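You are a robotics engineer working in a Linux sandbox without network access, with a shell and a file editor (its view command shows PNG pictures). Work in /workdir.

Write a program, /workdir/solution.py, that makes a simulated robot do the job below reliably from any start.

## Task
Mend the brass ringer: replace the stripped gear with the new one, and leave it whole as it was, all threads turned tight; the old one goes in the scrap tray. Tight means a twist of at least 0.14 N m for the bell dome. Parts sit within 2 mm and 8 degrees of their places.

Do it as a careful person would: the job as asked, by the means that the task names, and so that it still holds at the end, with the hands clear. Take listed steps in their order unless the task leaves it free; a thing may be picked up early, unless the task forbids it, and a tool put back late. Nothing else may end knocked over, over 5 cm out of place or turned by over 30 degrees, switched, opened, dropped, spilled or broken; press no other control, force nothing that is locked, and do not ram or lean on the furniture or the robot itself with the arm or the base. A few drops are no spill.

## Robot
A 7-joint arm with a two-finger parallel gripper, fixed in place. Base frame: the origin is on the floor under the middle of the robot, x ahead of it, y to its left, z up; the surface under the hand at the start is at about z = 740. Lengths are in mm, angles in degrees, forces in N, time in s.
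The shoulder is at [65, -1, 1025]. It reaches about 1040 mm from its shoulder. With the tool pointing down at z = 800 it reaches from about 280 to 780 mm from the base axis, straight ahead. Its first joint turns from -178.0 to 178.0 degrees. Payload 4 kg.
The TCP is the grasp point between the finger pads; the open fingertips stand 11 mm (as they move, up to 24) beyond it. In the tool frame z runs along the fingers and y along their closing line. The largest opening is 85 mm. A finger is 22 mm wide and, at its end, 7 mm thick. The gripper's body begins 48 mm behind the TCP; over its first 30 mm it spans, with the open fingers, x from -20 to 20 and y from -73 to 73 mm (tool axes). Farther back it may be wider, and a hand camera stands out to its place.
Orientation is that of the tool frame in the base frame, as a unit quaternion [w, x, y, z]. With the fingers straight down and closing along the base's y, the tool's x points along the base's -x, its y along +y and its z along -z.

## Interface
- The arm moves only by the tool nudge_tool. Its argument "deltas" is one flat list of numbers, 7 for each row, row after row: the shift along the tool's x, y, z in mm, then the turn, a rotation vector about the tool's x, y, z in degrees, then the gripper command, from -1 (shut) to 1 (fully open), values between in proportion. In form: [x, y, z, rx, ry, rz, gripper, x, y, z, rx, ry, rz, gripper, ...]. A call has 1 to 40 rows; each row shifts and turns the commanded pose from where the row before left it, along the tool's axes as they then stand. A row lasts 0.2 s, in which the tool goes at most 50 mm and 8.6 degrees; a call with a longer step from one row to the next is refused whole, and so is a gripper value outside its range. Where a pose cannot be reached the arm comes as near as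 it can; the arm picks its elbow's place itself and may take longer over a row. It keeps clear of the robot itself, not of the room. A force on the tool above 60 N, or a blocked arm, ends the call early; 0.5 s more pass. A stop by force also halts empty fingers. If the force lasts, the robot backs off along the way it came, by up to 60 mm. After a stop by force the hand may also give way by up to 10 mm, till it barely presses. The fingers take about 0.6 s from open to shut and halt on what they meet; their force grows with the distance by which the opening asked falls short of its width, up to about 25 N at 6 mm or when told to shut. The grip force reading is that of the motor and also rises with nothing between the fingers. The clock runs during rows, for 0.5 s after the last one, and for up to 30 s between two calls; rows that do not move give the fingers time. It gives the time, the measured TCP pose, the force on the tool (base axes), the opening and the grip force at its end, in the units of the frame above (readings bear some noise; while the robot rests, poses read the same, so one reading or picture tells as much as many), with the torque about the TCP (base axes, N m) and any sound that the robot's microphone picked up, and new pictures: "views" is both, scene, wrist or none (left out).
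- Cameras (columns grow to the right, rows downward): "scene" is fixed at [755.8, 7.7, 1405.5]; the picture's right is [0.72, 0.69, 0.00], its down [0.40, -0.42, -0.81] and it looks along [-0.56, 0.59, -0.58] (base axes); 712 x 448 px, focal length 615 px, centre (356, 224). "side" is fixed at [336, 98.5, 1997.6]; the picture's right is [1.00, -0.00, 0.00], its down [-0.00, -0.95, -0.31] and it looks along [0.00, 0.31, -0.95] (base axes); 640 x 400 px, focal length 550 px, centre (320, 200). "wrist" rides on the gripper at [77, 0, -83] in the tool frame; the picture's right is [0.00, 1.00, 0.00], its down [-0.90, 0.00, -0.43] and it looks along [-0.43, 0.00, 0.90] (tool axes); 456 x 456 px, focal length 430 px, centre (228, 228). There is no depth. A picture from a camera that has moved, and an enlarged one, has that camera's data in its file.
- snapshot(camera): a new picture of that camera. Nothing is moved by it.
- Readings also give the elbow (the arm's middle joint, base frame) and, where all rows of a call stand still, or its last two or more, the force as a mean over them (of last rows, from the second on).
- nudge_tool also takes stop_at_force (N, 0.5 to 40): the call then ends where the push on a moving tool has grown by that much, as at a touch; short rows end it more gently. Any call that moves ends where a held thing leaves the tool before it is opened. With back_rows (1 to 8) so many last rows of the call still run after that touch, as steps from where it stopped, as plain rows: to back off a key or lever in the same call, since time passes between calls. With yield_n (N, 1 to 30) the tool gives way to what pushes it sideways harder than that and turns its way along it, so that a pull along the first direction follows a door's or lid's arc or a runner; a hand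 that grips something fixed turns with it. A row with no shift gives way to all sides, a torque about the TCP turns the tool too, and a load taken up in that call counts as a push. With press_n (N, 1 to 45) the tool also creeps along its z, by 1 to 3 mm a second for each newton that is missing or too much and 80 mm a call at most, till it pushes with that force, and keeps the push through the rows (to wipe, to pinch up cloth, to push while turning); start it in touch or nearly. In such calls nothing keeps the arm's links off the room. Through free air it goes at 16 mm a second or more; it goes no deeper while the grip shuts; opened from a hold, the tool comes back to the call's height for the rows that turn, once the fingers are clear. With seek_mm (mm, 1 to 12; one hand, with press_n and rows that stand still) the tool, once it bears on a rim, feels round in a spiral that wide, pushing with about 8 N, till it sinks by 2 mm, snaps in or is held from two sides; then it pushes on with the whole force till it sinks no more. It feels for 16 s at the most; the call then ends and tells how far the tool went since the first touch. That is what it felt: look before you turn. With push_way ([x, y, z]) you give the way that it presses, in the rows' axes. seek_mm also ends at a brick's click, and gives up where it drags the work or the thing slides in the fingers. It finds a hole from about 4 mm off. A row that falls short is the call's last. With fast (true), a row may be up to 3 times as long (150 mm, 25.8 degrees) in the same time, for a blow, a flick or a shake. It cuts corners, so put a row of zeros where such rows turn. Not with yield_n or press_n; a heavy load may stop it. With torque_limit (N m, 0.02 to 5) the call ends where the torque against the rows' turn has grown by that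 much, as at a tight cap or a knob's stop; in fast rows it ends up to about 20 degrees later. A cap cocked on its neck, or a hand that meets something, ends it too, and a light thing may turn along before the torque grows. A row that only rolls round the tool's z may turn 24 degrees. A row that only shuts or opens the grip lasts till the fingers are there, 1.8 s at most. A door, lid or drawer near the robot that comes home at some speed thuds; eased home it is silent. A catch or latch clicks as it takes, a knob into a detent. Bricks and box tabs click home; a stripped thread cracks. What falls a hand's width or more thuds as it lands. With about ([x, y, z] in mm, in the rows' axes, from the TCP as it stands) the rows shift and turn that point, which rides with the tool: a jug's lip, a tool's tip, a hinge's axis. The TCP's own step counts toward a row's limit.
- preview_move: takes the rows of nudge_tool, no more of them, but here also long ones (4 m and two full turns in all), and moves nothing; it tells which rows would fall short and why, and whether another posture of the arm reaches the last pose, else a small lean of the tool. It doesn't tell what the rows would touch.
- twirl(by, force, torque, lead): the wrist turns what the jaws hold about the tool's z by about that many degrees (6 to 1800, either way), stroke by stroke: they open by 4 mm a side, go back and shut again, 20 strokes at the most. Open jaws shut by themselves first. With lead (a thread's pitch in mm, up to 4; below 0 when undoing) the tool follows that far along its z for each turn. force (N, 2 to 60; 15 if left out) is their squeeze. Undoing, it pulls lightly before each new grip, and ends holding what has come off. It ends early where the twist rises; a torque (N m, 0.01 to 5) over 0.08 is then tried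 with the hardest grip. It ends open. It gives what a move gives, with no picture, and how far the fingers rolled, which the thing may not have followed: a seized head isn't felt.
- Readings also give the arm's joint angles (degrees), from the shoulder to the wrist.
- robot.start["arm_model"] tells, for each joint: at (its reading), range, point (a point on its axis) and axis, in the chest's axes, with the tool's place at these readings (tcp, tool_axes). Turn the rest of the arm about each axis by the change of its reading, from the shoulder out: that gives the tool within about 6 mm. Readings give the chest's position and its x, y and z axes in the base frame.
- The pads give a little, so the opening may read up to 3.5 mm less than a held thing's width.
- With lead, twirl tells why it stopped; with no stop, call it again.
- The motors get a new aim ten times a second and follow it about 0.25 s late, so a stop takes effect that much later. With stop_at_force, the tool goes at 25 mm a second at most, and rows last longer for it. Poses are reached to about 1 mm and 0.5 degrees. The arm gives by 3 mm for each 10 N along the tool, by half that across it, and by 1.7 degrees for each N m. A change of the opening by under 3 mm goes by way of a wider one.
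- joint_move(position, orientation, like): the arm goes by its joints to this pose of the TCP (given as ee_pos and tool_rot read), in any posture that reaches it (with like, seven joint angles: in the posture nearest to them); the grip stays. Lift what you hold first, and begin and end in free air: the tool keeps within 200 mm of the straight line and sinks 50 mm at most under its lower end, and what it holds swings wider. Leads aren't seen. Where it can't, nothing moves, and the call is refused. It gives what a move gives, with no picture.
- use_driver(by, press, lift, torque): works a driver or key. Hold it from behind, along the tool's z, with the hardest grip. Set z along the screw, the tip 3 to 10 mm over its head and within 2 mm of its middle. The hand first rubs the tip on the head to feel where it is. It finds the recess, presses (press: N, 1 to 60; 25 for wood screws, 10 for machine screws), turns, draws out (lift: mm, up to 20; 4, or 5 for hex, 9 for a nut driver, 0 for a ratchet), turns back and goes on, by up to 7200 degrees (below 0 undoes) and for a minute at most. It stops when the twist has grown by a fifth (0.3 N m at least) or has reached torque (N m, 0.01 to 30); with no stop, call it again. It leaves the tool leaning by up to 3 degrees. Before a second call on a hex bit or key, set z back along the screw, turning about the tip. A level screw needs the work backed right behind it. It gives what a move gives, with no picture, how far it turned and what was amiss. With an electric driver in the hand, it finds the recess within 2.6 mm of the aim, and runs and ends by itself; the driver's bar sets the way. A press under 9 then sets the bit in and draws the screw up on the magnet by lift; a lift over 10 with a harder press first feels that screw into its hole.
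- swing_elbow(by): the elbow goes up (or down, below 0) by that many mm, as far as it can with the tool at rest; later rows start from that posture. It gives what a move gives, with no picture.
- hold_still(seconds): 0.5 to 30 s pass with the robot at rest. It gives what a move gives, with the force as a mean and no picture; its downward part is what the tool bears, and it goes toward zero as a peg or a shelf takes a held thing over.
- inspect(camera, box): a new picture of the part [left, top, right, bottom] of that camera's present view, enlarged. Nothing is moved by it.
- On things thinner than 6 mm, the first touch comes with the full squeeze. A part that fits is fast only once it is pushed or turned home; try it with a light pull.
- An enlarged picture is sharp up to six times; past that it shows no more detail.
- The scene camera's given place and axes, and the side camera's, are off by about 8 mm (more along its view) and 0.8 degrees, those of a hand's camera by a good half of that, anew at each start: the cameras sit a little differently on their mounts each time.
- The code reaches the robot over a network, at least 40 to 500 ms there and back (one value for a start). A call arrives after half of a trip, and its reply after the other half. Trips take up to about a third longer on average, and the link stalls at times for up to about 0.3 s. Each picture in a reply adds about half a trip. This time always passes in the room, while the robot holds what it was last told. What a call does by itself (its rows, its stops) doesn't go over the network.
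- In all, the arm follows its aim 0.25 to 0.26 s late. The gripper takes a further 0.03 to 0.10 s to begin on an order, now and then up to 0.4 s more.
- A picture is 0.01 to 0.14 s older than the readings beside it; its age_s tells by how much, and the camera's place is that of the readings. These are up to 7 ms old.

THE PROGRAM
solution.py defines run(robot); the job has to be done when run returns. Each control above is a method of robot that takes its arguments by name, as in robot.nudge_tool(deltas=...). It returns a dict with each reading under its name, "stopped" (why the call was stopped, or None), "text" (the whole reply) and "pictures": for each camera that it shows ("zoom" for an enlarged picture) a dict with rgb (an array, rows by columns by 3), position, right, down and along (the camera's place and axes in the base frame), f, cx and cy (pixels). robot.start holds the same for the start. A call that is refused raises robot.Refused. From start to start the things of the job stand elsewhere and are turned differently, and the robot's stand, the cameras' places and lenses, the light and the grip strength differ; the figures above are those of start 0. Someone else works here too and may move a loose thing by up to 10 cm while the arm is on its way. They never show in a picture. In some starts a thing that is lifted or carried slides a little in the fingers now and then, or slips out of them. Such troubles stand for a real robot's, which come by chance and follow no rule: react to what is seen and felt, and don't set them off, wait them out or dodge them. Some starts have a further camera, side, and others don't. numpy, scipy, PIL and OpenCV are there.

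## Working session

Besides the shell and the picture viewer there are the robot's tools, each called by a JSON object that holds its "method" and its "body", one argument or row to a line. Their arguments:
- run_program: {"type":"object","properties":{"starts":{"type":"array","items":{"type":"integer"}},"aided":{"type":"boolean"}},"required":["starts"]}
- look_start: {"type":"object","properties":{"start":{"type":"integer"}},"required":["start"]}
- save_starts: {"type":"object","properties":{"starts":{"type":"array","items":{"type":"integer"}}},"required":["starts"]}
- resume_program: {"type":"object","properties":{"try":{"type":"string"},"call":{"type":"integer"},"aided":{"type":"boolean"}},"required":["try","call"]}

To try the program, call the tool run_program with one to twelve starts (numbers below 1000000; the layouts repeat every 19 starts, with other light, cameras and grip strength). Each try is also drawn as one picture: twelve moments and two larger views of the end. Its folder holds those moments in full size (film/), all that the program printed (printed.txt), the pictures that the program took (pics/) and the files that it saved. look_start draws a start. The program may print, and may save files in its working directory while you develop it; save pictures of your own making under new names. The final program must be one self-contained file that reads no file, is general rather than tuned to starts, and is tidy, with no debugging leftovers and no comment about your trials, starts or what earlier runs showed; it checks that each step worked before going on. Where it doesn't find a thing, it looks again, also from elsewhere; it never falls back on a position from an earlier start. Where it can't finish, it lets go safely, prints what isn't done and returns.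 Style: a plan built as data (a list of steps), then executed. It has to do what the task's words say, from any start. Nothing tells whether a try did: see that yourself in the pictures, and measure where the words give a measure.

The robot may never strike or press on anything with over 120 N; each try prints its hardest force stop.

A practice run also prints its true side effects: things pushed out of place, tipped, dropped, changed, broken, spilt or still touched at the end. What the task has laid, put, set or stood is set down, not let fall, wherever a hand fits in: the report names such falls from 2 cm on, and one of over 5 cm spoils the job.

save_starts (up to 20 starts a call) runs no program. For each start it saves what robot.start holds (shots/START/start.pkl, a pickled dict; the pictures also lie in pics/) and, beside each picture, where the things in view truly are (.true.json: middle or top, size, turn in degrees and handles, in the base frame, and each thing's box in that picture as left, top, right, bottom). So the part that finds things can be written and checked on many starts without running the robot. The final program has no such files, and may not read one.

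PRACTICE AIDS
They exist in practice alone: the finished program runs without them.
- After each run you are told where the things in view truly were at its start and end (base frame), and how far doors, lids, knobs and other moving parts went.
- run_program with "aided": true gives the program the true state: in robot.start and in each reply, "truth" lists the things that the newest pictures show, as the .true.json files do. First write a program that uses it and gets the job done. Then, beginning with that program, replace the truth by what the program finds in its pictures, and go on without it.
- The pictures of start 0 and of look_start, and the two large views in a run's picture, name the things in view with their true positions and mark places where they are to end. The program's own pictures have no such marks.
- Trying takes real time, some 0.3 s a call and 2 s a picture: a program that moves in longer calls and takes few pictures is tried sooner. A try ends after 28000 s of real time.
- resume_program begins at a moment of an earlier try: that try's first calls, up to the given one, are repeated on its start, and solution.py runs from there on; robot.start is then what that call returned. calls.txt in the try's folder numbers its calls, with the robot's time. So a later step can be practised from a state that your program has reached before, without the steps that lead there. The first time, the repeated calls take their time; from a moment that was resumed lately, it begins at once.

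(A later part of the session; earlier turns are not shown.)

```bash
cd /workdir && wc -l sol.py && sed -n 1,520p sol.py
```

```text
1470 sol.py
"""Mend the brass ringer: change its stripped gear and screw the dome tight again.

Things are found by colour and then measured by fitting their edges in pictures of the wrist camera.
Lengths are in mm, angles in degrees. PLAN, at the end, lists the steps of the job.
"""
import itertools
from dataclasses import dataclass
from functools import partial
from typing import Callable

import cv2
import numpy as np
from scipy.ndimage import maximum_filter1d, percentile_filter
from scipy.optimize import least_squares
from scipy.spatial.transform import Rotation

UP = np.array([0.0, 0.0, 1.0])
FLAT = np.array([1.0, 1.0, 0.0])
LEVEL = np.eye(3)

ROUGH_TABLE_Z = 740.0
TRAVEL = 145.0          # height of the TCP over the table that clears the ringer with a part in hand
LOOKOUT = 260.0         # height from which the table is searched
OVERVIEW = 320.0        # height that also clears the leaflet
LAST_LOOK = 28.0        # how far short of a grasp the hand stops to look once more
OPENING = 12.0          # by how much the fingers open beyond a part's width
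ROLL_RANGE = 150.0      # how far the hand may point away from the arm's own direction
DOME_TOP = 97.0         # over the table, when it is tight
THREAD_PITCH = 0.8
THREAD_DEPTH = 3.2
TIGHT = 0.2             # N m, with a margin over the 0.14 asked for
TRIES = 6
SEEN = 0.45             # the least match of a model with a picture that counts as seeing the thing


class Setback(Exception):
    """A step went wrong in a way that another try may mend."""


class Stuck(Exception):
    """The job cannot go on."""


# ---------------------------------------------------------------- geometry

def wrap(angle, period=360):
    return (angle + period / 2) % period - period / 2


def length(v):
    return np.linalg.norm(v, axis=-1)


def unit(v):
    return v / np.maximum(length(v), 1e-9)[..., None]


def heading_of(v):
    return float(np.degrees(np.arctan2(v[1], v[0])))


def toward(heading):
    angle = np.radians(heading)
    return np.stack([np.cos(angle), np.sin(angle), np.zeros_like(angle)], -1)


def turn(vector):
    """The rotation matrix for a rotation vector, or a stack of them."""
    return Rotation.from_rotvec(np.array(vector, float), degrees=True).as_matrix()


def turn_vector(matrix):
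    return Rotation.from_matrix(matrix).as_rotvec(degrees=True)


def swing(a, b):
    """The shortest rotation vector that takes direction a to direction b."""
    normal = np.cross(a, b)
    pivot = unit(normal) if length(normal) > 1e-6 else LEVEL[0]     # straight up to straight down goes about x
    return pivot * np.degrees(np.arctan2(length(normal), a @ b))


def hand_down(heading, pitch=0.0):
    """The tool pointing down, with its camera's side toward heading."""
    return turn(UP * heading) @ np.diag([1.0, -1.0, -1.0]) @ turn([0, pitch, 0])


def lattice(*axes):
    return np.stack(np.meshgrid(*axes), -1).reshape(-1, len(axes)).astype(float)


def level_grid(centre, half, step):
    x, y = np.meshgrid(*[np.arange(-half, half + step / 2, step)] * 2)
    return centre + np.dstack([x, y, 0 * x])


def around(points, centre, radius):
    """The points that lie within a radius of the plumb line through a centre."""
    return points[length((points - centre) * FLAT) < radius]


def cheapest(choices, further_cost):
    """Of (choice, cost) pairs, the choice that is cheapest with a further cost, which is never below zero."""
    best, least = None, np.inf
    for choice, cost in sorted(choices, key=lambda pair: pair[1]):
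        if cost < least:
            best, least = min((best, least), (choice, cost + further_cost(choice)), key=lambda pair: pair[1])
    return best


@dataclass
class Pose:
    pos: np.ndarray
    rot: np.ndarray
    match: float = 0.0      # for a measured pose: how well the pictures bear it out, 0 to 1

    def place(self, points):
        return self.pos + points @ self.rot.T

    def local(self, points):
        return (points - self.pos) @ self.rot

    def __mul__(self, other):
        return Pose(self.place(other.pos), self.rot @ other.rot)

    def inverse(self):
        return Pose(-self.pos @ self.rot, self.rot.T)

    @property
    def axis(self):
        return self.rot[:, 2]

    @property
    def tilt(self):
        return float(length(swing(UP, self.axis)))

    @property
    def yaw(self):
        return heading_of(turn(swing(self.axis, UP)) @ self.rot[:, 0])


CAMERA = Pose(np.array([77.0, 0.0, -83.4]), turn([0, -25.5, 0]) @ turn(90 * UP))      # in the tool's frame


# ---------------------------------------------------------------- shapes
# An edge model is an array of (point, tangent) pairs. It is made for an eye in the thing's own
# frame, either fine or without the details that would mislead a rough fit.

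def circle(radius, z, count, x=0.0, y=0.0):
    angles = (np.arange(count) + 0.5) * 360 / count
    return np.stack([radius * toward(angles) + [x, y, z], toward(angles + 90)], 1)


def polygon(corners, per_side):
    sides = np.roll(corners, -1, 0) - corners
    return np.concatenate([np.stack([corners + (k + 0.5) / per_side * sides, unit(sides)], 1)
                           for k in range(per_side)])


def rectangle(x0, x1, y0, y1, z, per_side):
    return polygon(np.array([[x0, y0, z], [x1, y0, z], [x1, y1, z], [x0, y1, z]], float), per_side)


def cog(count, root, tip, root_angle, tip_angle):
    tooth = (root, -root_angle), (tip, -tip_angle), (tip, tip_angle), (root, root_angle)
    return polygon(np.array([radius * toward(360 / count * k + a) for k in range(count) for radius, a in tooth]), 1)


def flanks(radius, heights, eye, x=0.0):
    """The two outlines of an upright rod."""
    side = radius * toward(heading_of(eye - [x, 0, 0]) + 90)
    return np.array([[sign * side + [x, 0, z], UP] for sign in (1, -1) for z in heights])


def stack_edges(eye, tiers, outlines, top_marks, bottom_marks, ridges=()):
    """What shows of discs (radius, top, bottom) on one axis: their outlines, and marks on their ends and sides."""
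    slant = unit(eye)[2]
    edges = top_marks if slant > 0.2 else bottom_marks if slant < -0.2 else []
    for (radius, top, bottom), outline in zip(tiers, outlines):
        edges = edges + [outline + [z * UP, 0 * UP] for z, facing in ((top, slant), (bottom, -slant)) if facing > -0.7]
    if abs(slant) < 0.7:
        edges += [flanks(radius, np.linspace(bottom + 0.5, top - 0.5, 8), eye) for radius, top, bottom in tiers]
        edges += ridges
    edges = np.concatenate(edges)
    edges = edges[abs(edges[:, 1] @ unit(eye)) < 0.75]
    rays = edges[:, None, 0] + np.arange(0.5, 40)[:, None] * unit(eye - edges[:, None, 0])
    inside = [(length(rays * FLAT) < radius - 1) & (rays[..., 2] < top) & (rays[..., 2] > bottom)
              for radius, top, bottom in tiers]
    return edges[~np.any(inside, (0, 2))]


DOME_SKIN = np.concatenate([circle(28, -23, 180)[:, 0]] + [
    circle(28 * np.cos(a), 13.5 * (np.sin(a) - 1), 180)[:, 0] for a in np.linspace(0, 1.5, 16)])
DOME_TIERS = (12, 0, -4), (20, -4, -10), (28, -10, -23)
STRIKER_TIERS = (18.8, -1, -6.9), (7, -6.9, -14.2)
GEAR_TIERS = (9, 0, -7), (5.2, -7, -12)
COGS = cog(24, 8.15, 9.47, 4.6, 1.55), cog(12, 4.35, 5.9, 10, 3) @ turn(7.5 * UP)
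RIDGES = [np.array([[corner + z * UP, UP] for corner in tips for z in heights])
          for tips, heights in ((COGS[0][1::4, 0], (-1, -2.7, -4.3, -6)), (COGS[1][1::4, 0], (-8, -9.5, -11)))]
BOLTS = [(x, y) for x in (-36, 36) for y in (-29, 29)]
KNOB = (19.4, -41.8)
PIN_X = 15.5


def dome_edges(eye, fine):
    sight = unit(DOME_SKIN.mean(0) - eye)
    across = unit(np.cross(sight, [0.3, 0.9, 0.1]))
    outward = toward(np.arange(0.0, 360, 4)) @ np.array([across, np.cross(sight, across), sight])
    rays = (DOME_SKIN - eye) / ((DOME_SKIN - eye) @ sight)[:, None]
    outline = np.stack([DOME_SKIN[np.argmax(outward @ rays.T, 1)], np.cross(sight, outward)], 1)
    rim = [circle(25.7, -23, 48)] if sight[2] > 0.2 else []
    boss = [circle(5.7, -10, 24), circle(3.1, -10, 16)] if sight[2] > 0.55 else []
    return np.concatenate([outline] + rim + boss)


def striker_edges(eye, fine):
    washers = [circle(radius, 0, count, x) for x in (-11.5, 11.5) for radius, count in ((6.95, 36), (2.45, 16))]
    return stack_edges(eye, STRIKER_TIERS, [circle(18.8, 0, 48), circle(6.9, 0, 24)], washers, [circle(3, -14, 16)])


def gear_edges(eye, fine):
    outlines = COGS if fine else (circle(8.9, 0, 40), circle(5.1, 0, 24))
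    return stack_edges(eye, GEAR_TIERS, outlines, [circle(2.15, 0, 24)], [circle(2.15, -12, 24)], RIDGES)


def tray_edges(eye, fine):
    rim = rectangle(-49.6, 49.6, -39.3, 39.3, 0, 24)
    return rim[length(rim[:, 0]) < 58]


def stand_edges(eye, fine):
    """The ringer below its cup. Its origin is on the table under the post, and x points to the gear's pin."""
    bolts = [circle(4.3, 10.9, 10, *bolt) for bolt in BOLTS]
    return np.concatenate(bolts + [rectangle(-45, 45, -37.7, 37.7, 4, 24), rectangle(-40, -26, -13, 13, 56.5, 5),
                                   circle(8, 68.6, 36, *KNOB)])


def cup_edges(eye, fine):
    """The ringer's empty cup with its post and pin, from a point of the post level with the rim."""
    return np.concatenate([circle(26.8, 0, 60), circle(25.05, 0, 60), circle(4.4, 0, 24), circle(1.5, 21.85, 12),
                           circle(0.97, 6.9, 12, PIN_X), flanks(1.7, np.linspace(-3, 5, 10), eye, PIN_X)])


def block(x0, x1, y0, y1, z0, z1):
    """Points that fill a box."""
    return lattice(*(np.linspace(a, b, int((b - a) / 4) + 2) for a, b in ((x0, x1), (y0, y1), (z0, z1))))


def drum(radius, z0, z1, x=0.0, y=0.0):
    """Points that fill an upright cylinder."""
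    return np.concatenate([circle(r, z, int(2 * r) + 1, x, y)[:, 0] for r in np.arange(radius, 0, -5.0)
                           for z in np.linspace(z0, z1, int((z1 - z0) / 6) + 2)])


CUP_Z = 70.8
CUP_FLOOR = 66.0
RINGER_SOLID = np.concatenate(
    [block(-45, 45, -38, 38, 6, 6), block(-42, -26, -13, 13, 6, 57), block(-26, 46, -11, 11, 34, 56),
     drum(27, 58, CUP_FLOOR), circle(26.5, CUP_Z, 48)[:, 0], drum(2.5, CUP_FLOOR, 93),
     drum(1.7, CUP_FLOOR, 78, PIN_X), drum(8, 65, 69, *KNOB), drum(4, 66, 69, *np.multiply(KNOB, 0.7))]
    + [drum(4.6, 8, 11, *bolt) for bolt in BOLTS])


@dataclass(frozen=True, eq=False)
class Thing:
    """A loose thing. Its origin is the middle of its top."""
    name: str
    edges: Callable
    solid: np.ndarray   # points that fill it
    radius: float
    height: float
    round: bool         # whether it looks about the same however it is turned about its axis
    cue: tuple          # weights of log red, green and blue in which it stands out
    tint: tuple         # range of its redness over blueness, against the table's
    width: float = 0.0  # between the pads
    squeeze: float = 0.0    # by how much less the fingers are told to open
    waist: float = 0.0  # depth under the top at which the pads bear
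    bite: float = 0.0   # depth under the top to which the fingertips go
    seat: tuple = ()    # where its origin is when it has been put on the ringer
    lift: float = 0.0   # how far over its seat it comes free of the pin or post
    tipping: float = 0.0    # the tilt beyond which it falls on its back when it is let go

    @property
    def grain(self):
        """The size of the details that a rough fit goes by."""
        return max(0.6, self.radius / 30)

    def spins(self, pose, most, step):
        """The turns about its axis that a rough fit has to try."""
        return turn((np.zeros(1) if self.round else np.arange(-most, most + 1, step))[:, None] * pose.axis)

    def middle(self, pose):
        return pose.place(-self.height / 2 * UP)

    def lowest(self, pose):
        return pose.place(self.solid)[:, 2].min()

    def resting(self, rot, floor):
        """Its pose when it lies turned like this with its middle over a point of the floor."""
        pose = Pose(np.zeros(3), rot)
        return Pose(floor - self.middle(pose) * FLAT - self.lowest(pose) * UP, rot)


def filled(tiers):
    return np.concatenate([drum(radius, bottom, top) for radius, top, bottom in tiers])


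TRAY_FLOOR = 4.0
TRAY_SOLID = np.concatenate([rectangle(-48, 48, -38, 38, z, 24)[:, 0] for z in (4, -4, -12, -20, -28)])
DOME = Thing("dome", dome_edges, filled(DOME_TIERS), 28, 23, True, (0.3, 0.7, -1), (0.2, 3),
             55.5, 8, 17.5, 20.5, (0, 0, DOME_TOP + THREAD_DEPTH), 3, 68)
STRIKER = Thing("striker", striker_edges, filled(STRIKER_TIERS), 19, 14, False, (0, -1, 0), (-1, 0.1),
                38, 4, 4, 9.3, (0, 0, 85), 22, 86)
OLD_GEAR = Thing("stripped gear", gear_edges, filled(GEAR_TIERS), 9, 12, True, (0.8, 0.8, -1), (0.08, 3),
                 16.6, 3.4, 3.5, 5.6, (PIN_X, 0, 78), 12, 105)
NEW_GEAR = Thing("new gear", gear_edges, filled(GEAR_TIERS), 9, 12, True, (-1, 0, 1.6), (-1, 0.08),
                 16.6, 3.4, 3.5, 6.8, (PIN_X, 0, 78), 12, 105)
TRAY = Thing("scrap tray", tray_edges, TRAY_SOLID, 50, 28, False, (1, -1, 0), (0.15, 3))


def fingertip(gap):
    """How far the fingertips stand beyond the TCP at an opening."""
    return np.sqrt(57.15 ** 2 - (gap / 2 - 5) ** 2) - 32.6


def pad_edges(eye, fine):
    """The inner edges of the fingertips, wide open."""
    return np.array([[[x, y, fingertip(85.2)], [1, 0, 0]] for y in (-42.15, 42.15) for x in np.linspace(-8, 8, 12)])


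def hand_boxes(width):
    """The room that the hand needs to come in and close on a part, as boxes (x0, x1, y0, y1, front z)."""
    tip, half = fingertip(width), (width + OPENING) / 2
    fingers = [(-11, 11, *sorted((side * width / 2, side * (half + thick))), front)
               for side in (1, -1) for thick, front in ((7.5, tip), (17, tip - 6))]
    return np.array(fingers + [(-20, 20, -half - 32, half + 32, tip - 34), (-20, 20, -66, 66, -48),
                               (-44, 44, -44, 44, -72), (55, 100, -20, 20, -58), (-55, 100, -60, 60, -140),
                               (-90, 100, -90, 90, -230)])


def front_corners(boxes):
    return np.array([(x, y, box[4]) for box in boxes for x in box[:2] for y in box[2:4]])


def clearances(boxes, points):
    """The distance from each box to the nearest of the points, below zero for a point inside."""
    x, y, z = points.T[:, None, :]
    x0, x1, y0, y1, front = boxes.T[:, :, None]
    outside = np.stack([np.maximum(x0 - x, x - x1), np.maximum(y0 - y, y - y1), z - front], -1)
    return (length(np.maximum(outside, 0)) + np.minimum(outside.max(-1), 0)).min(1, initial=99)


# ---------------------------------------------------------------- vision

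FINE = 0.6      # a fit that looks no farther than this for edges uses the fine model
LOOSE = (5, 5, 5, 10, 10, 10)       # the spread of a fit that may go any way


def blur(image, sigma):
    return cv2.GaussianBlur(image, (0, 0), max(sigma, 0.6))


def read_pixels(image, pixels):
    return cv2.remap(image, pixels.astype(np.float32), None, cv2.INTER_LINEAR, borderMode=cv2.BORDER_REPLICATE)


class View:
    """A picture together with the place of its camera, corrected by how that sits on its mount."""

    def __init__(self, picture, mount=np.zeros(6)):
        self.tone = picture["rgb"].astype(np.float32) + 20
        self.size = np.array(self.tone.shape[1::-1])
        self.f = picture["f"]
        self.centre = np.array([picture["cx"], picture["cy"]]) - 0.5
        axes = np.column_stack([picture["right"], picture["down"], picture["along"]])
        self.given = Pose(np.array(picture["position"], float), Rotation.from_matrix(axes).as_matrix())
        self.remount(mount)
        self.edge_fields = {}

    def remount(self, mount):
        self.eye = self.given * Pose(mount[:3], turn(mount[3:6]))

    def project(self, points):
        seen = self.eye.local(points)
        return self.centre + self.f * seen[..., :2] / np.maximum(seen[..., 2:], 1e-3)

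    def on_level(self, pixels, z):
        flat = (pixels - self.centre) / self.f
        rays = np.concatenate([flat, np.ones_like(flat[..., :1])], -1) @ self.eye.rot.T
        return self.eye.pos + rays * (z - self.eye.pos[2]) / rays[..., 2:]

    def scale(self, point):
        """Pixels to a millimetre at a point."""
        return self.f / max(self.eye.local(point)[2], 1.0)

    def shows(self, points, margin=2):
        pixels = self.project(points)
        return np.all((pixels > margin) & (pixels < self.size - margin), -1)

    def colours(self, points):
        """Log red, green and blue at a grid of points."""
        return np.log(read_pixels(self.tone, self.project(points)))

    def edge_field(self, sigma):
        """At each pixel, the way that the blurred picture's edges run, as a vector of twice that angle."""
        if sigma not in self.edge_fields:
            soft = np.log(blur(self.tone, sigma))
            gx, gy = (cv2.Sobel(soft, -1, *order, scale=sigma / 8) for order in ((1, 0), (0, 1)))
            xx, yy, xy = ((a * b).mean(-1) for a, b in ((gx, gx), (gy, gy), (gx, gy)))
            self.edge_fields[sigma] = np.dstack([xx - yy, 2 * xy]) / (xx + yy + 0.015 ** 2)[..., None]
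        return self.edge_fields[sigma]


def edge_pixels(view, edges, pos, rot):
    """The pixels of a model's edges and their normals in the picture, for one pose or a stack of them."""
    points = pos[..., None, :] + edges[:, 0] @ np.swapaxes(rot, -1, -2)
    pixels = view.project(points)
    along = unit(view.project(points + 0.1 * edges[:, 1] @ np.swapaxes(rot, -1, -2)) - pixels)
    return pixels, along[..., ::-1] * [1, -1]


def edge_match(view, edges, pos, rot, grain):
    """For a stack of poses: how well the picture's edges run along the model's, from 0 (by chance) to 1."""
    ways, matches = view.edge_field(round(max(grain * view.scale(pos.mean(0)), 0.9), 1)), []
    for k in range(0, len(pos), 2000):
        pixels, normals = edge_pixels(view, edges, pos[k:k + 2000], rot[k:k + 2000])
        nx, ny = normals[..., 0], normals[..., 1]
        due = np.stack([nx * nx - ny * ny, 2 * nx * ny], -1)
        due -= due.mean(1, keepdims=True)       # so that a band of straight lines matches nothing
        matches.append((read_pixels(ways, pixels) * due).sum((1, 2)) / np.square(due).sum((1, 2)))
    return np.concatenate(matches)


def nearest_edges(view, edges, pose, reach):
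    """For each edge of a model: its normal, the clearest edge within reach along that, and its weight."""
    pixels, normals = edge_pixels(view, edges, pose.pos, pose.rot)
    span = max(reach * view.scale(pose.pos), 2.0)
    steps = np.linspace(-span, span, 25)
    soft = blur(view.tone, span / 6)
    line = pixels[:, None] + steps[:, None] * normals[:, None]
    outer, inner = (read_pixels(soft, line + side * max(span / 6, 0.8) * normals[:, None]) for side in (1, -1))
    change = length(outer - inner) / outer.mean((1, 2))[:, None]
    before, here, after = change[:, :-2], change[:, 1:-1], change[:, 2:]
    peaks = np.sqrt(here) * ((here >= before) & (here > after)) * np.exp(-(steps[1:-1] / span) ** 2)
    best = np.arange(len(pixels)), peaks.argmax(1)
    found = (peaks[best] > 0) & view.shows(pose.place(edges[:, 0]), span)
    between = found * (before - after)[best] / np.minimum(2 * (before - 2 * here + after)[best], -1e-6)
    shift = steps[1:-1][best[1]] + between * (steps[1] - steps[0])
    return normals, pixels + shift[:, None] * normals, found * np.minimum(here[best] / 0.12, 1)


def refine(model, views, guess, spread, reaches, frame=LEVEL):
    """Pull a pose onto the edges in the views. spread tells how freely it may shift and turn along frame's axes."""
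    def moved(change):
        return guess.pos + change[..., :3] @ frame.T, turn(change[..., 3:] @ frame.T) @ guess.rot

    change, stiffness = np.zeros(6), 1 / np.square(spread)
    for reach in reaches:
        pose, found = Pose(*moved(change)), []
        for view in views:
            edges = model(pose.local(view.eye.pos), reach <= FINE)
            normals, targets, weights = nearest_edges(view, edges, pose, reach)
            pixels, _ = edge_pixels(view, edges, *moved(change + 0.01 * np.eye(7, 6, -1)))
            misses = ((targets - pixels) * normals).sum(-1) / view.scale(pose.pos)
            found.append((100 * (misses[0] - misses[1:]).T, misses[0], weights))
        slope, miss, weight = map(np.concatenate, zip(*found))
        step = np.zeros(6)
        for _ in range(5):
            trust = weight / (1 + ((miss - slope @ step) / (0.3 * reach)) ** 2) ** 2 / reach ** 2
            step = np.linalg.solve(slope.T * trust @ slope + np.diag(stiffness),
                                   slope.T @ (trust * miss) - stiffness * change)
        change = change + step
    pose = Pose(*moved(change))
    pose.match = min(edge_match(view, model(pose.local(view.eye.pos), True), pose.pos[None], pose.rot[None],
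                                reaches[-1] / 2)[0] for view in views)
    return pose


def likeliest(model, views, guess, shifts, turns, grain, count=1):
    """Of the guess under all these shifts and turns, the few distinct poses that match the views best."""
    pairs = lattice(np.arange(len(shifts)), np.arange(len(turns))).astype(int)
    pos, rot = (guess.pos + shifts)[pairs[:, 0]], (turns @ guess.rot)[pairs[:, 1]]
    score = np.mean([edge_match(view, model(guess.local(view.eye.pos), grain < FINE / 2), pos, rot, grain)
                     for view in views], 0)
    poses = []
    for _ in range(count):
        best = score.argmax()
        poses.append(Pose(pos[best], rot[best], score[best]))
        score[(length(pos - pos[best]) < 3 * grain) & (length(rot - rot[best]).max(-1) < 0.3)] = -9
    return poses


def polish(thing, views, pose, spread, frame=LEVEL):
    """Refine a rough pose, and find a gear's teeth on the way."""
    pose = refine(thing.edges, views, pose, spread, np.array([2.5, 1.6, 1.2]) * thing.grain, frame)
    if thing.edges is gear_edges:
        nudges = lattice([-0.4, 0, 0.4], [-0.4, 0, 0.4], [0]) @ pose.rot.T
        pose, = likeliest(thing.edges, views, pose, nudges, turn(np.arange(-15, 15, 1.5)[:, None] * pose.axis), 0.2)
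    return refine(thing.edges, views, pose, spread, np.array([0.8, 0.7, 0.5, 0.4]) * thing.grain, frame)


def fit(thing, views, guess, within, spread, leans=np.zeros((1, 3)), spin=90, frame=LEVEL):
    """The pose of a thing near a guess. It is sought within these shifts, leans and spins along frame's axes."""
    steps = np.array([1.7, 1.7, 3.4]) * thing.grain
    shifts = lattice(*(step * np.arange(-(most // step), most // step + 1) for most, step in zip(within, steps)))
    turns = (turn(leans @ frame.T)[:, None] @ thing.spins(guess, spin, 6)).reshape(-1, 3, 3)
    rough = likeliest(thing.edges, views, guess, shifts @ frame.T, turns, thing.grain, 4)
    return max((polish(thing, views, pose, spread, frame) for pose in rough), key=lambda pose: pose.match)


def lying_fits(part, view, floor, within, tilt):
    """The likeliest few poses of a part that lies at about this tilt near a point of the floor."""
    def search(pose, half, turns, grain):
        return likeliest(part.edges, [view], pose, level_grid(0 * UP, half, 1.7 * grain).reshape(-1, 3), turns, grain)[0]

    def closer(pose, half):
        leans = turn(lattice([-5, 0, 5], [-5, 0, 5], [0]) @ pose.rot.T)
        turns = (leans[:, None] @ part.spins(pose, 7, 7)).reshape(-1, 3, 3)
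        return polish(part, [view], search(pose, half, turns, grain / 2), LOOSE)
```

```bash
cd /workdir && sed -n 520,1000p sol.py
```

```text
    if tilt % 180 == 0:
        return [fit(part, [view], part.resting(turn([tilt, 0, 0]), floor), (within, within, 0), LOOSE)]
    grain = 0.3 + part.radius / 25
    headings = np.linspace(0, 360, 2 + int(22 * np.sin(np.radians(tilt))), endpoint=False)
    poses = [part.resting(turn(tilt * toward(heading)), floor) for heading in headings]
    poses = [search(pose, within, part.spins(pose, 80, 20), grain) for pose in poses]
    poses = [closer(pose, 4.5) for pose in sorted(poses, key=lambda pose: -pose.match)[:3]]
    return poses + [closer(max(poses, key=lambda pose: pose.match), 1.5)]


def fit_lying(part, views, guess, within, tilts):
    """The pose of a part that lies near a guess at about one of these tilts: found in one view, tried in all."""
    def ranked(poses, seen_in):
        def merit(pose):
            return (pose.match - 0.15) * np.sqrt(sum(len(part.edges(pose.local(view.eye.pos), True)) for view in seen_in))

        return sorted(poses, key=merit, reverse=True)

    floor, found = part.middle(guess) * FLAT + part.lowest(guess) * UP, []
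    for view in views:
        poses = ranked([pose for tilt in tilts for pose in lying_fits(part, view, floor, within, tilt)], [view])
        if len(views) == 1:
            return poses[0]
        for pose in poses[:5]:
            depths = np.arange(-15, 15, 0.4)[:, None] * unit(pose.pos - view.eye.pos)
            found += [polish(part, views, rough, LOOSE)
                      for rough in likeliest(part.edges, views, pose, depths, LEVEL[None], 0.6 * part.grain, 2)]
    return ranked(found, views)[0]


def blobs(thing, views, centre, half):
    """Places on centre's level where a patch of the thing's size stands out in its colour, best first."""
    grid, scores = level_grid(centre, half, thing.radius / 8), []
    for view in views:
        colours = view.colours(grid)
        cue = colours @ np.float32(thing.cue)
        inside, soft = blur(cue, 3.2), blur(cue, 1.5)
        around = [np.roll(soft, np.round(13 * toward(h)[:2]).astype(int), (0, 1)) for h in np.arange(0.0, 360, 30)]
        score = (inside - np.sort(around, 0)[-3]) * view.shows(grid)
        if thing is DOME:       # polished brass is shaded all over, and a printed dome is flat
            shading = cv2.morphologyEx(colours[..., 1], cv2.MORPH_GRADIENT, np.ones((3, 3)))
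            score *= (inside > np.median(cue) + 0.2) * np.minimum(percentile_filter(shading, 20, 9) / 0.08, 1) ** 2
        scores.append(score)
    score = np.sort(scores, 0)[-2:].min(0)
    peaks = (score > 0.05) & (score == cv2.dilate(score, np.ones((15, 15))))
    return list(grid[peaks][np.argsort(-score[peaks])])


def redness(view, points):
    colours = view.colours(points[None])[0]
    return float(np.median(colours[:, 0] - colours[:, 2]))


def table_texture(view, grid):
    """The fine pattern that a view shows on a level grid, and where that is faint enough to be bare table."""
    shade = view.colours(grid).mean(-1)
    pattern = blur(shade, 1) - blur(shade, 3.5)
    return pattern, view.shows(grid) & (abs(pattern) < 0.075)


def texture_matches(views, centre, reach):
    """For each two views, the pixels at which they show the same patches of the table."""
    step, half = 0.8, 16
    grid, slack = level_grid(centre, 190, step), int(reach / step) + 1
    patterns, plain = zip(*(table_texture(view, grid) for view in views))
    usable = [cv2.erode(mask.astype(np.uint8), np.ones((2 * half + 5,) * 2)) for mask in plain]
    places = range(half + slack, len(grid) - half - slack, 20)
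    for i, j in itertools.combinations(range(len(views)), 2):
        pairs = []
        for row, col in itertools.product(places, places):
            if not (usable[i][row, col] and usable[j][row, col]):
                continue
            patch, field = (np.clip(patterns[k][row - r:row + r + 1, col - r:col + r + 1], -0.075, 0.075)
                            for k, r in ((i, half), (j, half + slack)))
            score = cv2.matchTemplate(field, patch, cv2.TM_CCOEFF_NORMED)
            _, best, _, (u, v) = cv2.minMaxLoc(score)
            if best > 0.55 and 0 < u < 2 * slack and 0 < v < 2 * slack:
                du, dv = ((a - c) / (2 * (a - 2 * b + c) - 1e-9) for a, b, c in (score[v, u - 1:u + 2], score[v - 1:v + 2, u]))
                pairs.append([grid[row, col], grid[row, col] + step * np.array([u - slack + du, v - slack + dv, 0])])
        if pairs:
            first, second = np.swapaxes(pairs, 0, 1)
            yield views[i], views[i].project(first), views[j], views[j].project(second)


def calibrate(views, centre):
    """How the wrist camera sits on its mount, and the table's height: what makes the views agree on the table."""
    def disagreement(guess):
        for view in views:
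            view.remount(guess)
        z = centre[2] + guess[6]
        gaps = [(a.on_level(at_a, z) - b.on_level(at_b, z))[:, :2].ravel() for a, at_a, b, at_b in matches]
        return np.concatenate(gaps + [guess / [30, 30, 30, 5, 5, 5, 100]])

    guess = np.zeros(7)
    for reach, loss in ((28, "soft_l1"), (6, "cauchy"), (3, "cauchy")):
        matches = list(texture_matches(views, centre + UP * guess[6], reach))
        guess = least_squares(disagreement, guess, loss=loss, f_scale=0.3).x
        gaps = abs(disagreement(guess))
    if len(gaps) < 200 or np.median(gaps) > 0.5:
        raise Setback("the views do not agree on the table")
    errors = []
    for view in views:      # the table tells the camera's depth on the hand only roughly, and the fingers tell it well
        tool = view.given * CAMERA.inverse()
        pads = refine(pad_edges, [view], tool, (0.01, 1, 5, 0.01, 0.01, 0.01), (2, 1.5, 1, 0.7, 0.6), tool.rot)
        errors.append(tool.local(pads.pos)[2])
    guess[:3] -= np.median(errors) * CAMERA.rot[2]
    for view in views:
        view.remount(guess)
    return guess[:6], centre[2] + guess[6] + np.median(errors)


def bare_table(views, grid):
    """Where on a grid at the table's level two views show the same faint pattern, so that nothing stands there."""
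    layers = []
    for view in views:
        pattern, plain = table_texture(view, grid)
        layers.append((pattern, blur(pattern ** 2, 5) + 1e-9, cv2.erode(plain.astype(np.uint8), np.ones((9, 9))) > 0))
    bare = np.zeros(grid.shape[:2], bool)
    for (a, power_a, plain_a), (b, power_b, plain_b) in itertools.combinations(layers, 2):
        bare |= plain_a & plain_b & (blur(a * b, 5) > 0.6 * np.sqrt(power_a * power_b))
    kernel = np.ones((13, 13), np.uint8)
    return cv2.morphologyEx(cv2.morphologyEx(bare.astype(np.uint8), cv2.MORPH_OPEN, kernel), cv2.MORPH_CLOSE, kernel)


# ---------------------------------------------------------------- the robot

class Arm:
    """Moves the tool to poses in the base frame, and takes pictures with its camera."""

    def __init__(self, robot):
        self.robot = robot
        self.opening = 85.0
        self.held = None
        self.lost = None                # a part that has left the fingers
        self.offset = np.zeros(3)       # from the tool's readings to the frame of the camera's
        self.note(robot.start)
        model = robot.start["arm_model"]
        base, shoulder, _, elbow, _, wrist, _ = np.add(robot.start["chest position"], model["point"])
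        self.base = base * FLAT
        self.shoulder = self.base + UP * shoulder[2]
        self.upper_arm, self.forearm = length(elbow - shoulder), length(wrist - elbow)
        self.hand_length = length(np.subtract(model["tcp"], model["point"][5]))
        self.mount = np.zeros(6)
        self.lens = View(robot.start["pictures"]["wrist"])

    def note(self, reply):
        w, x, y, z = reply["tool_rot"]
        self.tool = Pose(self.offset + reply["ee_pos"], Rotation.from_quat([x, y, z, w]).as_matrix())
        self.aim = self.tool        # the commanded pose, as well as it is known
        self.gap = reply["finger_gap"]
        self.wrist_roll = reply["joint angles"][6]
        self.reply = reply
        if self.held and self.gap < self.opening + 1.2:
            self.lost, self.held = self.held, None
            raise Setback(f"the {self.lost.name} has left the fingers")
        return reply.get("stopped")

    def nudge(self, rows, **options):
        """Run rows of shifts and turns in the tool's axes. Returns why they stopped early, if they did."""
        for first in range(0, len(rows), 40):
            deltas = [float(value) for row in rows[first:first + 40] for value in (*row, self.opening / 42.5 - 1)]
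            stopped = self.note(self.robot.nudge_tool(deltas=deltas, **options))
            if stopped and self.held:       # if the part is slipping out, the fingers need a moment to tell
                self.note(self.robot.hold_still(seconds=0.5))
            if stopped:
                return stopped
        return None

    def follow(self, poses, **options):
        """Move through poses, one to a row."""
        steps = [a.inverse() * b for a, b in zip([self.aim] + poses, poses)]
        stopped = self.nudge([[*step.pos, *turn_vector(step.rot)] for step in steps], **options)
        if not stopped and "yield_n" not in options:
            error = poses[-1].inverse() * self.tool
            trust = 0.2 if length(error.pos) < 4 else 1.0
            self.aim = poses[-1] * Pose(trust * error.pos, turn(trust * turn_vector(error.rot)))
        return stopped

    def azimuth(self, point):
        return heading_of(point - self.base)

    def roll(self, point, heading):
        """About how far the last joint is turned when the hand has this heading at a point."""
        return wrap(heading - self.azimuth(point))

    def easy_heading(self, point, heading):
        """The heading nearest to this one that the wrist can take at a point."""
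        return self.azimuth(point) + np.clip(self.roll(point, heading), -ROLL_RANGE, ROLL_RANGE)

    def posture(self, tool):
        """With the elbow up: how far the wrist is from the shoulder, how far it bends, and its last joint's turn."""
        line = tool.pos - self.hand_length * tool.axis - self.shoulder
        span = length(line)
        dip = np.arccos(np.clip((self.forearm ** 2 + span ** 2 - self.upper_arm ** 2) / (2 * self.forearm * span), -1, 1))
        forearm = (np.cos(dip) * unit(line) + np.sin(dip) * unit(np.cross(np.cross(UP, line), line))) @ tool.rot
        return span, length(swing(UP, forearm)), heading_of(forearm)

    def overreach(self, tool):
        """By how much a pose of the tool is too far off for the arm."""
        return max(self.posture(tool)[0] + 25 - self.upper_arm - self.forearm, 0)

    def strain(self, tool):
        """How near a pose of the tool takes the arm to its limits, or to a straight wrist. Zero if it is easy."""
        span, bend, roll = self.posture(tool)
        return self.overreach(tool) + 2 * np.maximum([280 - span, 15 - bend, bend - 108, abs(roll) - 158], 0).sum()

    def nearest(self, pos, rot):
        """The position nearest to this one, on its level, that the tool can take."""
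        inward = toward(self.azimuth(pos) + 180)
        return next((pos + way * inward for way in range(0, 400, 4) if not self.overreach(Pose(pos + way * inward, rot))), pos)

    def leg(self, here, there, step):
        """Poses on an arc round the base, with the hand rolling the way round that its last joint allows."""
        def polar(pose, joint):
            lean = swing(-UP, pose.axis)
            roll = joint + wrap(self.roll(pose.pos, heading_of(turn(-lean) @ pose.rot[:, 0])) - joint)
            return np.array([self.azimuth(pose.pos), length((pose.pos - self.base) * FLAT), pose.pos[2], roll, *lean])

        start = polar(here, self.wrist_roll if here is self.aim else self.posture(here)[2])
        change = polar(there, self.posture(there)[2]) - start
        if abs(wrap(change[3])) < 20:
            change[3] = wrap(change[3])
        distance = length([np.radians(change[0]) * (start[1] + max(change[1], 0)), *change[1:3]])
        count = int(np.ceil(max(distance / step, (abs(change[0] + change[3]) + length(change[4:])) / 8, 1)))
        return [Pose(self.base + radius * toward(azimuth) + UP * z, turn(lean) @ hand_down(azimuth + roll))
                for azimuth, radius, z, roll, *lean in np.linspace(start, start + change, count + 1)[1:]]

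    def route(self, *stops):
        """The poses of a way through (pose, length of a row) pairs."""
        poses = [self.aim]
        for pose, step in stops:
            poses += self.leg(poses[-1], pose, step)
        return poses[1:]

    def go(self, pos, rot=None, step=40.0, **options):
        return self.follow(self.route((Pose(pos, self.aim.rot if rot is None else rot), step)), **options)

    def arrive(self, poses, **options):
        """A move that has to get to its end."""
        stopped = self.follow(poses, **options)
        if stopped or length(poses[-1].pos - self.tool.pos) > 10:
            raise Setback(f"the hand did not get to {np.round(poses[-1].pos)} ({stopped or 'out of reach'})")

    def lift_elbow(self):
        """Bring the elbow back up if it has wandered off to a side."""
        if abs(np.cross(UP, toward(self.azimuth(self.tool.pos))) @ (self.reply["elbow"] - self.shoulder)) > 90:
            self.note(self.robot.swing_elbow(by=200))

    def untangle(self, height):
        """Go by the joints to an easy posture, with the tool drawn in and this high over the floor."""
        azimuth = self.azimuth(self.tool.pos)
        x, y, z, w = Rotation.from_matrix(hand_down(azimuth)).as_quat().tolist()
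        position = (self.base + 350 * toward(azimuth) + UP * height).tolist()
        self.note(self.robot.joint_move(position=position, orientation=[w, x, y, z], like=[azimuth, 15, 0, 85, 0, 80, 0]))

    def settle(self, pos, tolerance):
        """Take out the small error that a move leaves."""
        for _ in range(4):
            error = pos - self.tool.pos
            if length(error) < tolerance:
                return
            self.go(self.aim.pos + 0.5 * error)

    def fingers(self, opening):
        aim, self.opening = self.aim, min(opening, 85)
        self.nudge([[0] * 6] * 2)
        self.aim = aim

    def look(self):
        return View(self.robot.snapshot(camera="wrist")["pictures"]["wrist"], self.mount)

    def zoom(self, point, radius):
        """An enlarged picture of the space round a point."""
        lens = self.lens
        lens.given = self.tool * CAMERA
        lens.remount(self.mount)
        size = int(np.clip(2 * radius * lens.scale(point), lens.size.min() / 6, lens.size.min()))
        left, top = (int(v) for v in np.clip(lens.project(point) - size / 2, 0, lens.size - size))
        reply = self.robot.inspect(camera="wrist", box=[left, top, left + size, top + size])
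        return View(reply["pictures"]["zoom"], self.mount)


# ---------------------------------------------------------------- the job

MAP_HALF = 480


class Job:
    """What is known of the bench, and the steps of the work."""

    def __init__(self, robot):
        self.robot = robot
        self.arm = Arm(robot)
        self.table = ROUGH_TABLE_Z
        self.ringer = None
        self.undone = 0.0       # how far the dome stands over its tight place on the thread
        self.places = {}        # where each loose thing was last seen or put
        self.dome_is_off = False
        self.grasp = None       # the held part's pose in the tool's frame
        self.failed_grasps = []
        self.survey_views = []
        self.map = None         # a grid of points on the table
        self.bare = None        # which of them are known to be clear
        self.table_redness = 0.0

    # ---- getting about

    def above(self, point, height):
        return point * FLAT + UP * (self.table + height)

    def doorstep(self, tool, height):
        """Where the hand begins or ends the straight way along its own axis to a pose, no higher than height."""
        way = np.clip((self.table + height - tool.pos[2]) / max(-tool.axis[2], 0.1), 0, 70)
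        return Pose(self.arm.nearest(tool.pos - way * tool.axis, tool.rot), tool.rot)

    def aloft(self, point, rot, height):
        return Pose(self.arm.nearest(self.above(point, height), rot), rot)

    def way_up(self, height):
        """Stops that draw the hand back along its own axis, slowly at first, and take it at least this high."""
        here = self.arm.aim
        if here.pos[2] > self.table + height - 5:
            return []
        door = self.doorstep(here, height)
        stops = [(door, 20), (self.aloft(door.pos, here.rot, height), 30)]
        if here.pos[2] < self.table + TRAVEL - 5:
            stops.insert(0, (self.doorstep(here, here.pos[2] - self.table + 20), 5))
        return stops

    def travel(self, point, rot, height=TRAVEL):
        arm, goal = self.arm, self.aloft(point, rot, height)
        stopped = arm.follow(arm.route(*self.way_up(height), (goal, 40)))
        if stopped or length(goal.pos - arm.tool.pos) > 10 or length(turn_vector(rot @ arm.tool.rot.T)) > 5:
            if not stopped and arm.tool.pos[2] > self.table + TRAVEL - 20:
                arm.untangle(self.table + OVERVIEW)
            raise Setback(f"the hand did not get to {np.round(goal.pos)} ({stopped or 'out of reach'})")
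        if goal.tilt > 179:
            arm.lift_elbow()

    def rise(self, height=TRAVEL):
        if self.way_up(height):
            self.arm.arrive(self.arm.route(*self.way_up(height)))

    def in_reach(self, points):
        return abs(length((points - self.arm.base) * FLAT) - 540) < 290

    def work_heading(self):
        """The heading at which the fingers close across the line from post to pin."""
        yaw = self.ringer.yaw
        return yaw if abs(self.arm.roll(self.ringer.pos, yaw)) < ROLL_RANGE - 10 else yaw + 180

    def headings(self, point):
        """The headings that the hand can take at a point, the handiest first."""
        headings = self.work_heading() + np.array(sorted(range(-165, 181, 15), key=abs))
        return headings[abs(self.arm.roll(point, headings)) < ROLL_RANGE]

    def seat(self, part):
        return self.ringer * Pose(np.array(part.seat, float), LEVEL)

    # ---- the ringer and the table

    def domes_in(self, view):
        """Where a picture seems to show the dome on the ringer, likeliest first."""
        spots = [spot for spot in blobs(DOME, [view], UP * (self.table + 88), 850) if self.in_reach(spot)][:5]
        poses = [fit(DOME, [view], Pose(spot + 9 * UP, LEVEL), (24, 24, 0), (9, 9, 9, 0.1, 0.1, 0.1)) for spot in spots]
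        ranked = sorted(enumerate(poses), key=lambda entry: 0.08 * entry[0] - entry[1].match)
        return [pose for _, pose in ranked if pose.match > SEEN]

    def dome_sightings(self):
        """Guesses at the dome's place: from the fixed cameras, and then from all round the robot."""
        arm = self.arm
        cameras = [name for name in ("scene", "side") if name in self.robot.start["pictures"]]
        for azimuth in [None] + sorted(np.arange(-100.0, 101, 40), key=lambda a: abs(a - arm.azimuth(arm.tool.pos))):
            views = []
            if azimuth is not None:
                self.travel(arm.base + 460 * toward(azimuth), hand_down(azimuth + ROLL_RANGE), OVERVIEW)
                views.append(arm.look())
            views += [View(self.robot.snapshot(camera=name)["pictures"][name]) for name in cameras]
            for view in views:
                yield from self.domes_in(view)[:1]

    def find_dome(self):
        for guess in self.dome_sightings():
            guess.pos = self.above(guess.pos, DOME_TOP)
            heading = self.arm.azimuth(guess.pos) + 135 * np.sign(self.arm.wrist_roll)
            views = self.two_views(guess.pos, heading, OVERVIEW, partial(self.arm.zoom, guess.pos, 80))
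            dome = fit(DOME, views, guess, (36, 36, 14), (9, 9, 9, 0.1, 0.1, 0.1))
            if dome.match > 0.55 and abs(dome.pos[2] - guess.pos[2]) < 25:
                return dome
        raise Stuck("the ringer is nowhere to be seen")

    def survey(self):
        """Look at the ringer from all sides, for the camera's mount, the ringer's place and a map of the table."""
        arm = self.arm
        dome, sense = self.find_dome(), np.sign(arm.wrist_roll)
        views, offsets = [], []
        for roll, height, pitch in ((135, 260, 0), (45, 260, 0), (-45, 260, 0), (-135, 260, 0), (-90, 170, 20), (90, 170, -20)):
            self.travel(dome.pos, hand_down(arm.azimuth(dome.pos) + sense * roll, pitch), height)
            views.append(arm.look())
            offsets.append(views[-1].given.pos - arm.tool.place(CAMERA.pos))
        arm.mount, self.table = calibrate(views, self.above(dome.pos, 0))
        arm.offset = arm.offset + np.mean(offsets, 0)
        arm.note(arm.reply)

        dome = fit(DOME, views, Pose(self.above(dome.pos, DOME_TOP), LEVEL), (16, 16, 0), (9, 9, 5, 0.1, 0.1, 0.1))
        self.table = dome.pos[2] - DOME_TOP
        yaws = turn(np.arange(0.0, 360, 1.5)[:, None] * UP)
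        stand, = likeliest(stand_edges, views, Pose(self.above(dome.pos, 0), LEVEL), np.zeros((1, 3)), yaws, 1.0)
        self.ringer = refine(stand_edges, views, stand, (0.02, 0.02, 0.02, 0.01, 0.01, 3), (2, 1.5, 1, 1))
        if dome.match < SEEN:
            raise Setback("the ringer does not look as it should")
        self.places = {DOME: dome, STRIKER: self.seat(STRIKER), OLD_GEAR: self.seat(OLD_GEAR)}

        self.survey_views = views
        self.map = level_grid(self.ringer.pos, MAP_HALF, 1.0)
        self.bare = bare_table(views, self.map)
        self.table_redness = redness(views[0], self.map[(self.bare > 0) & views[0].shows(self.map)][::20])

    def distance_to(self, mask):
        """For each point of the map, how far it is from the nearest one that is marked."""
        return cv2.distanceTransform((mask == 0).astype(np.uint8), cv2.DIST_L2, 5)

    def on_plate(self, points, margin=0):
        return np.all(abs(self.ringer.local(points))[..., :2] < np.add((45, 38), margin), -1)

    def hidden(self, point, tool):
        """Whether the ringer stands between a point and the camera when the tool is at this pose."""
        sight, solid = unit(tool.place(CAMERA.pos) - point), self.ringer.place(RINGER_SOLID) - point
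        return np.any((solid @ sight > 25) & (length(np.cross(solid, sight)) < 11))

    def known_ground(self):
        """The map's points that are bare table or lie under the ringer or a thing that has been seen."""
        known = (self.bare > 0) | self.on_plate(self.map, 16)
        for thing, pose in self.places.items():
            known |= length((self.map - pose.pos) * FLAT) < 1.3 * thing.radius + 10
        return known

    def free_spot(self, part, margin=32, reach=0):
        """A place on the bare table near the ringer, if possible with this margin all round and this far out."""
        room = np.minimum(self.distance_to(self.bare == 0), length(self.map - self.ringer.pos) - 65)
        for thing, pose in self.places.items():
            if thing is not part:
                room = np.minimum(room, length((self.map - pose.pos) * FLAT) - 1.3 * thing.radius)
        out = length((self.map - self.arm.base) * FLAT)
        worth = np.minimum(room, part.radius + margin) - 0.06 * length(self.map - self.ringer.pos)
        worth -= 0.25 * abs(out - np.clip(out, reach, 580))
        best = np.unravel_index(np.where(self.in_reach(self.map), worth, -99).argmax(), room.shape)
        if room[best] < part.radius + 8:
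            raise Stuck(f"there is no room on the table for the {part.name}")
        return self.map[best]

    # ---- finding loose things

    def two_views(self, point, heading, height, take_picture):
        rot, views = hand_down(self.arm.easy_heading(point, heading)), []
        for side in (-40, 40):
            self.travel(point + side * rot[:, 1], rot, height)
            views.append(take_picture())
        return views

    def floor_under(self, point):
        """The point of the table, or of the ringer's cup, that lies under a point."""
        return self.above(point, CUP_FLOOR if length((point - self.ringer.pos) * FLAT) < 25 else 0)

    def spots(self, thing, views):
        """Where these views seem to show a thing, on the table or in the ringer's cup."""
        off_table = self.distance_to(self.known_ground())
        others = [(other, pose) for other, pose in self.places.items() if other is not thing and other is not TRAY]
        on_table = []
        for spot in blobs(thing, views, self.above(self.ringer.pos, 0.8 * thing.height), MAP_HALF - 10):
            col, row, _ = np.round(spot - self.map[0, 0]).astype(int)
            taken = any(length(spot - pose.pos) < other.radius for other, pose in others)
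            if off_table[row, col] < thing.radius + 15 and self.in_reach(spot) and not taken:
                on_table.append(self.above(spot, thing.height))
        in_cup = blobs(thing, views, self.above(self.ringer.pos, CUP_FLOOR + thing.height), 50) if thing.width else []
        for spot in sorted(on_table[:10], key=partial(self.on_plate, margin=8)) + in_cup[:2]:
            pose = Pose(spot, LEVEL)
            if any(view.shows(spot) and self.has_colour(thing, pose, view) for view in views):
                yield pose
```

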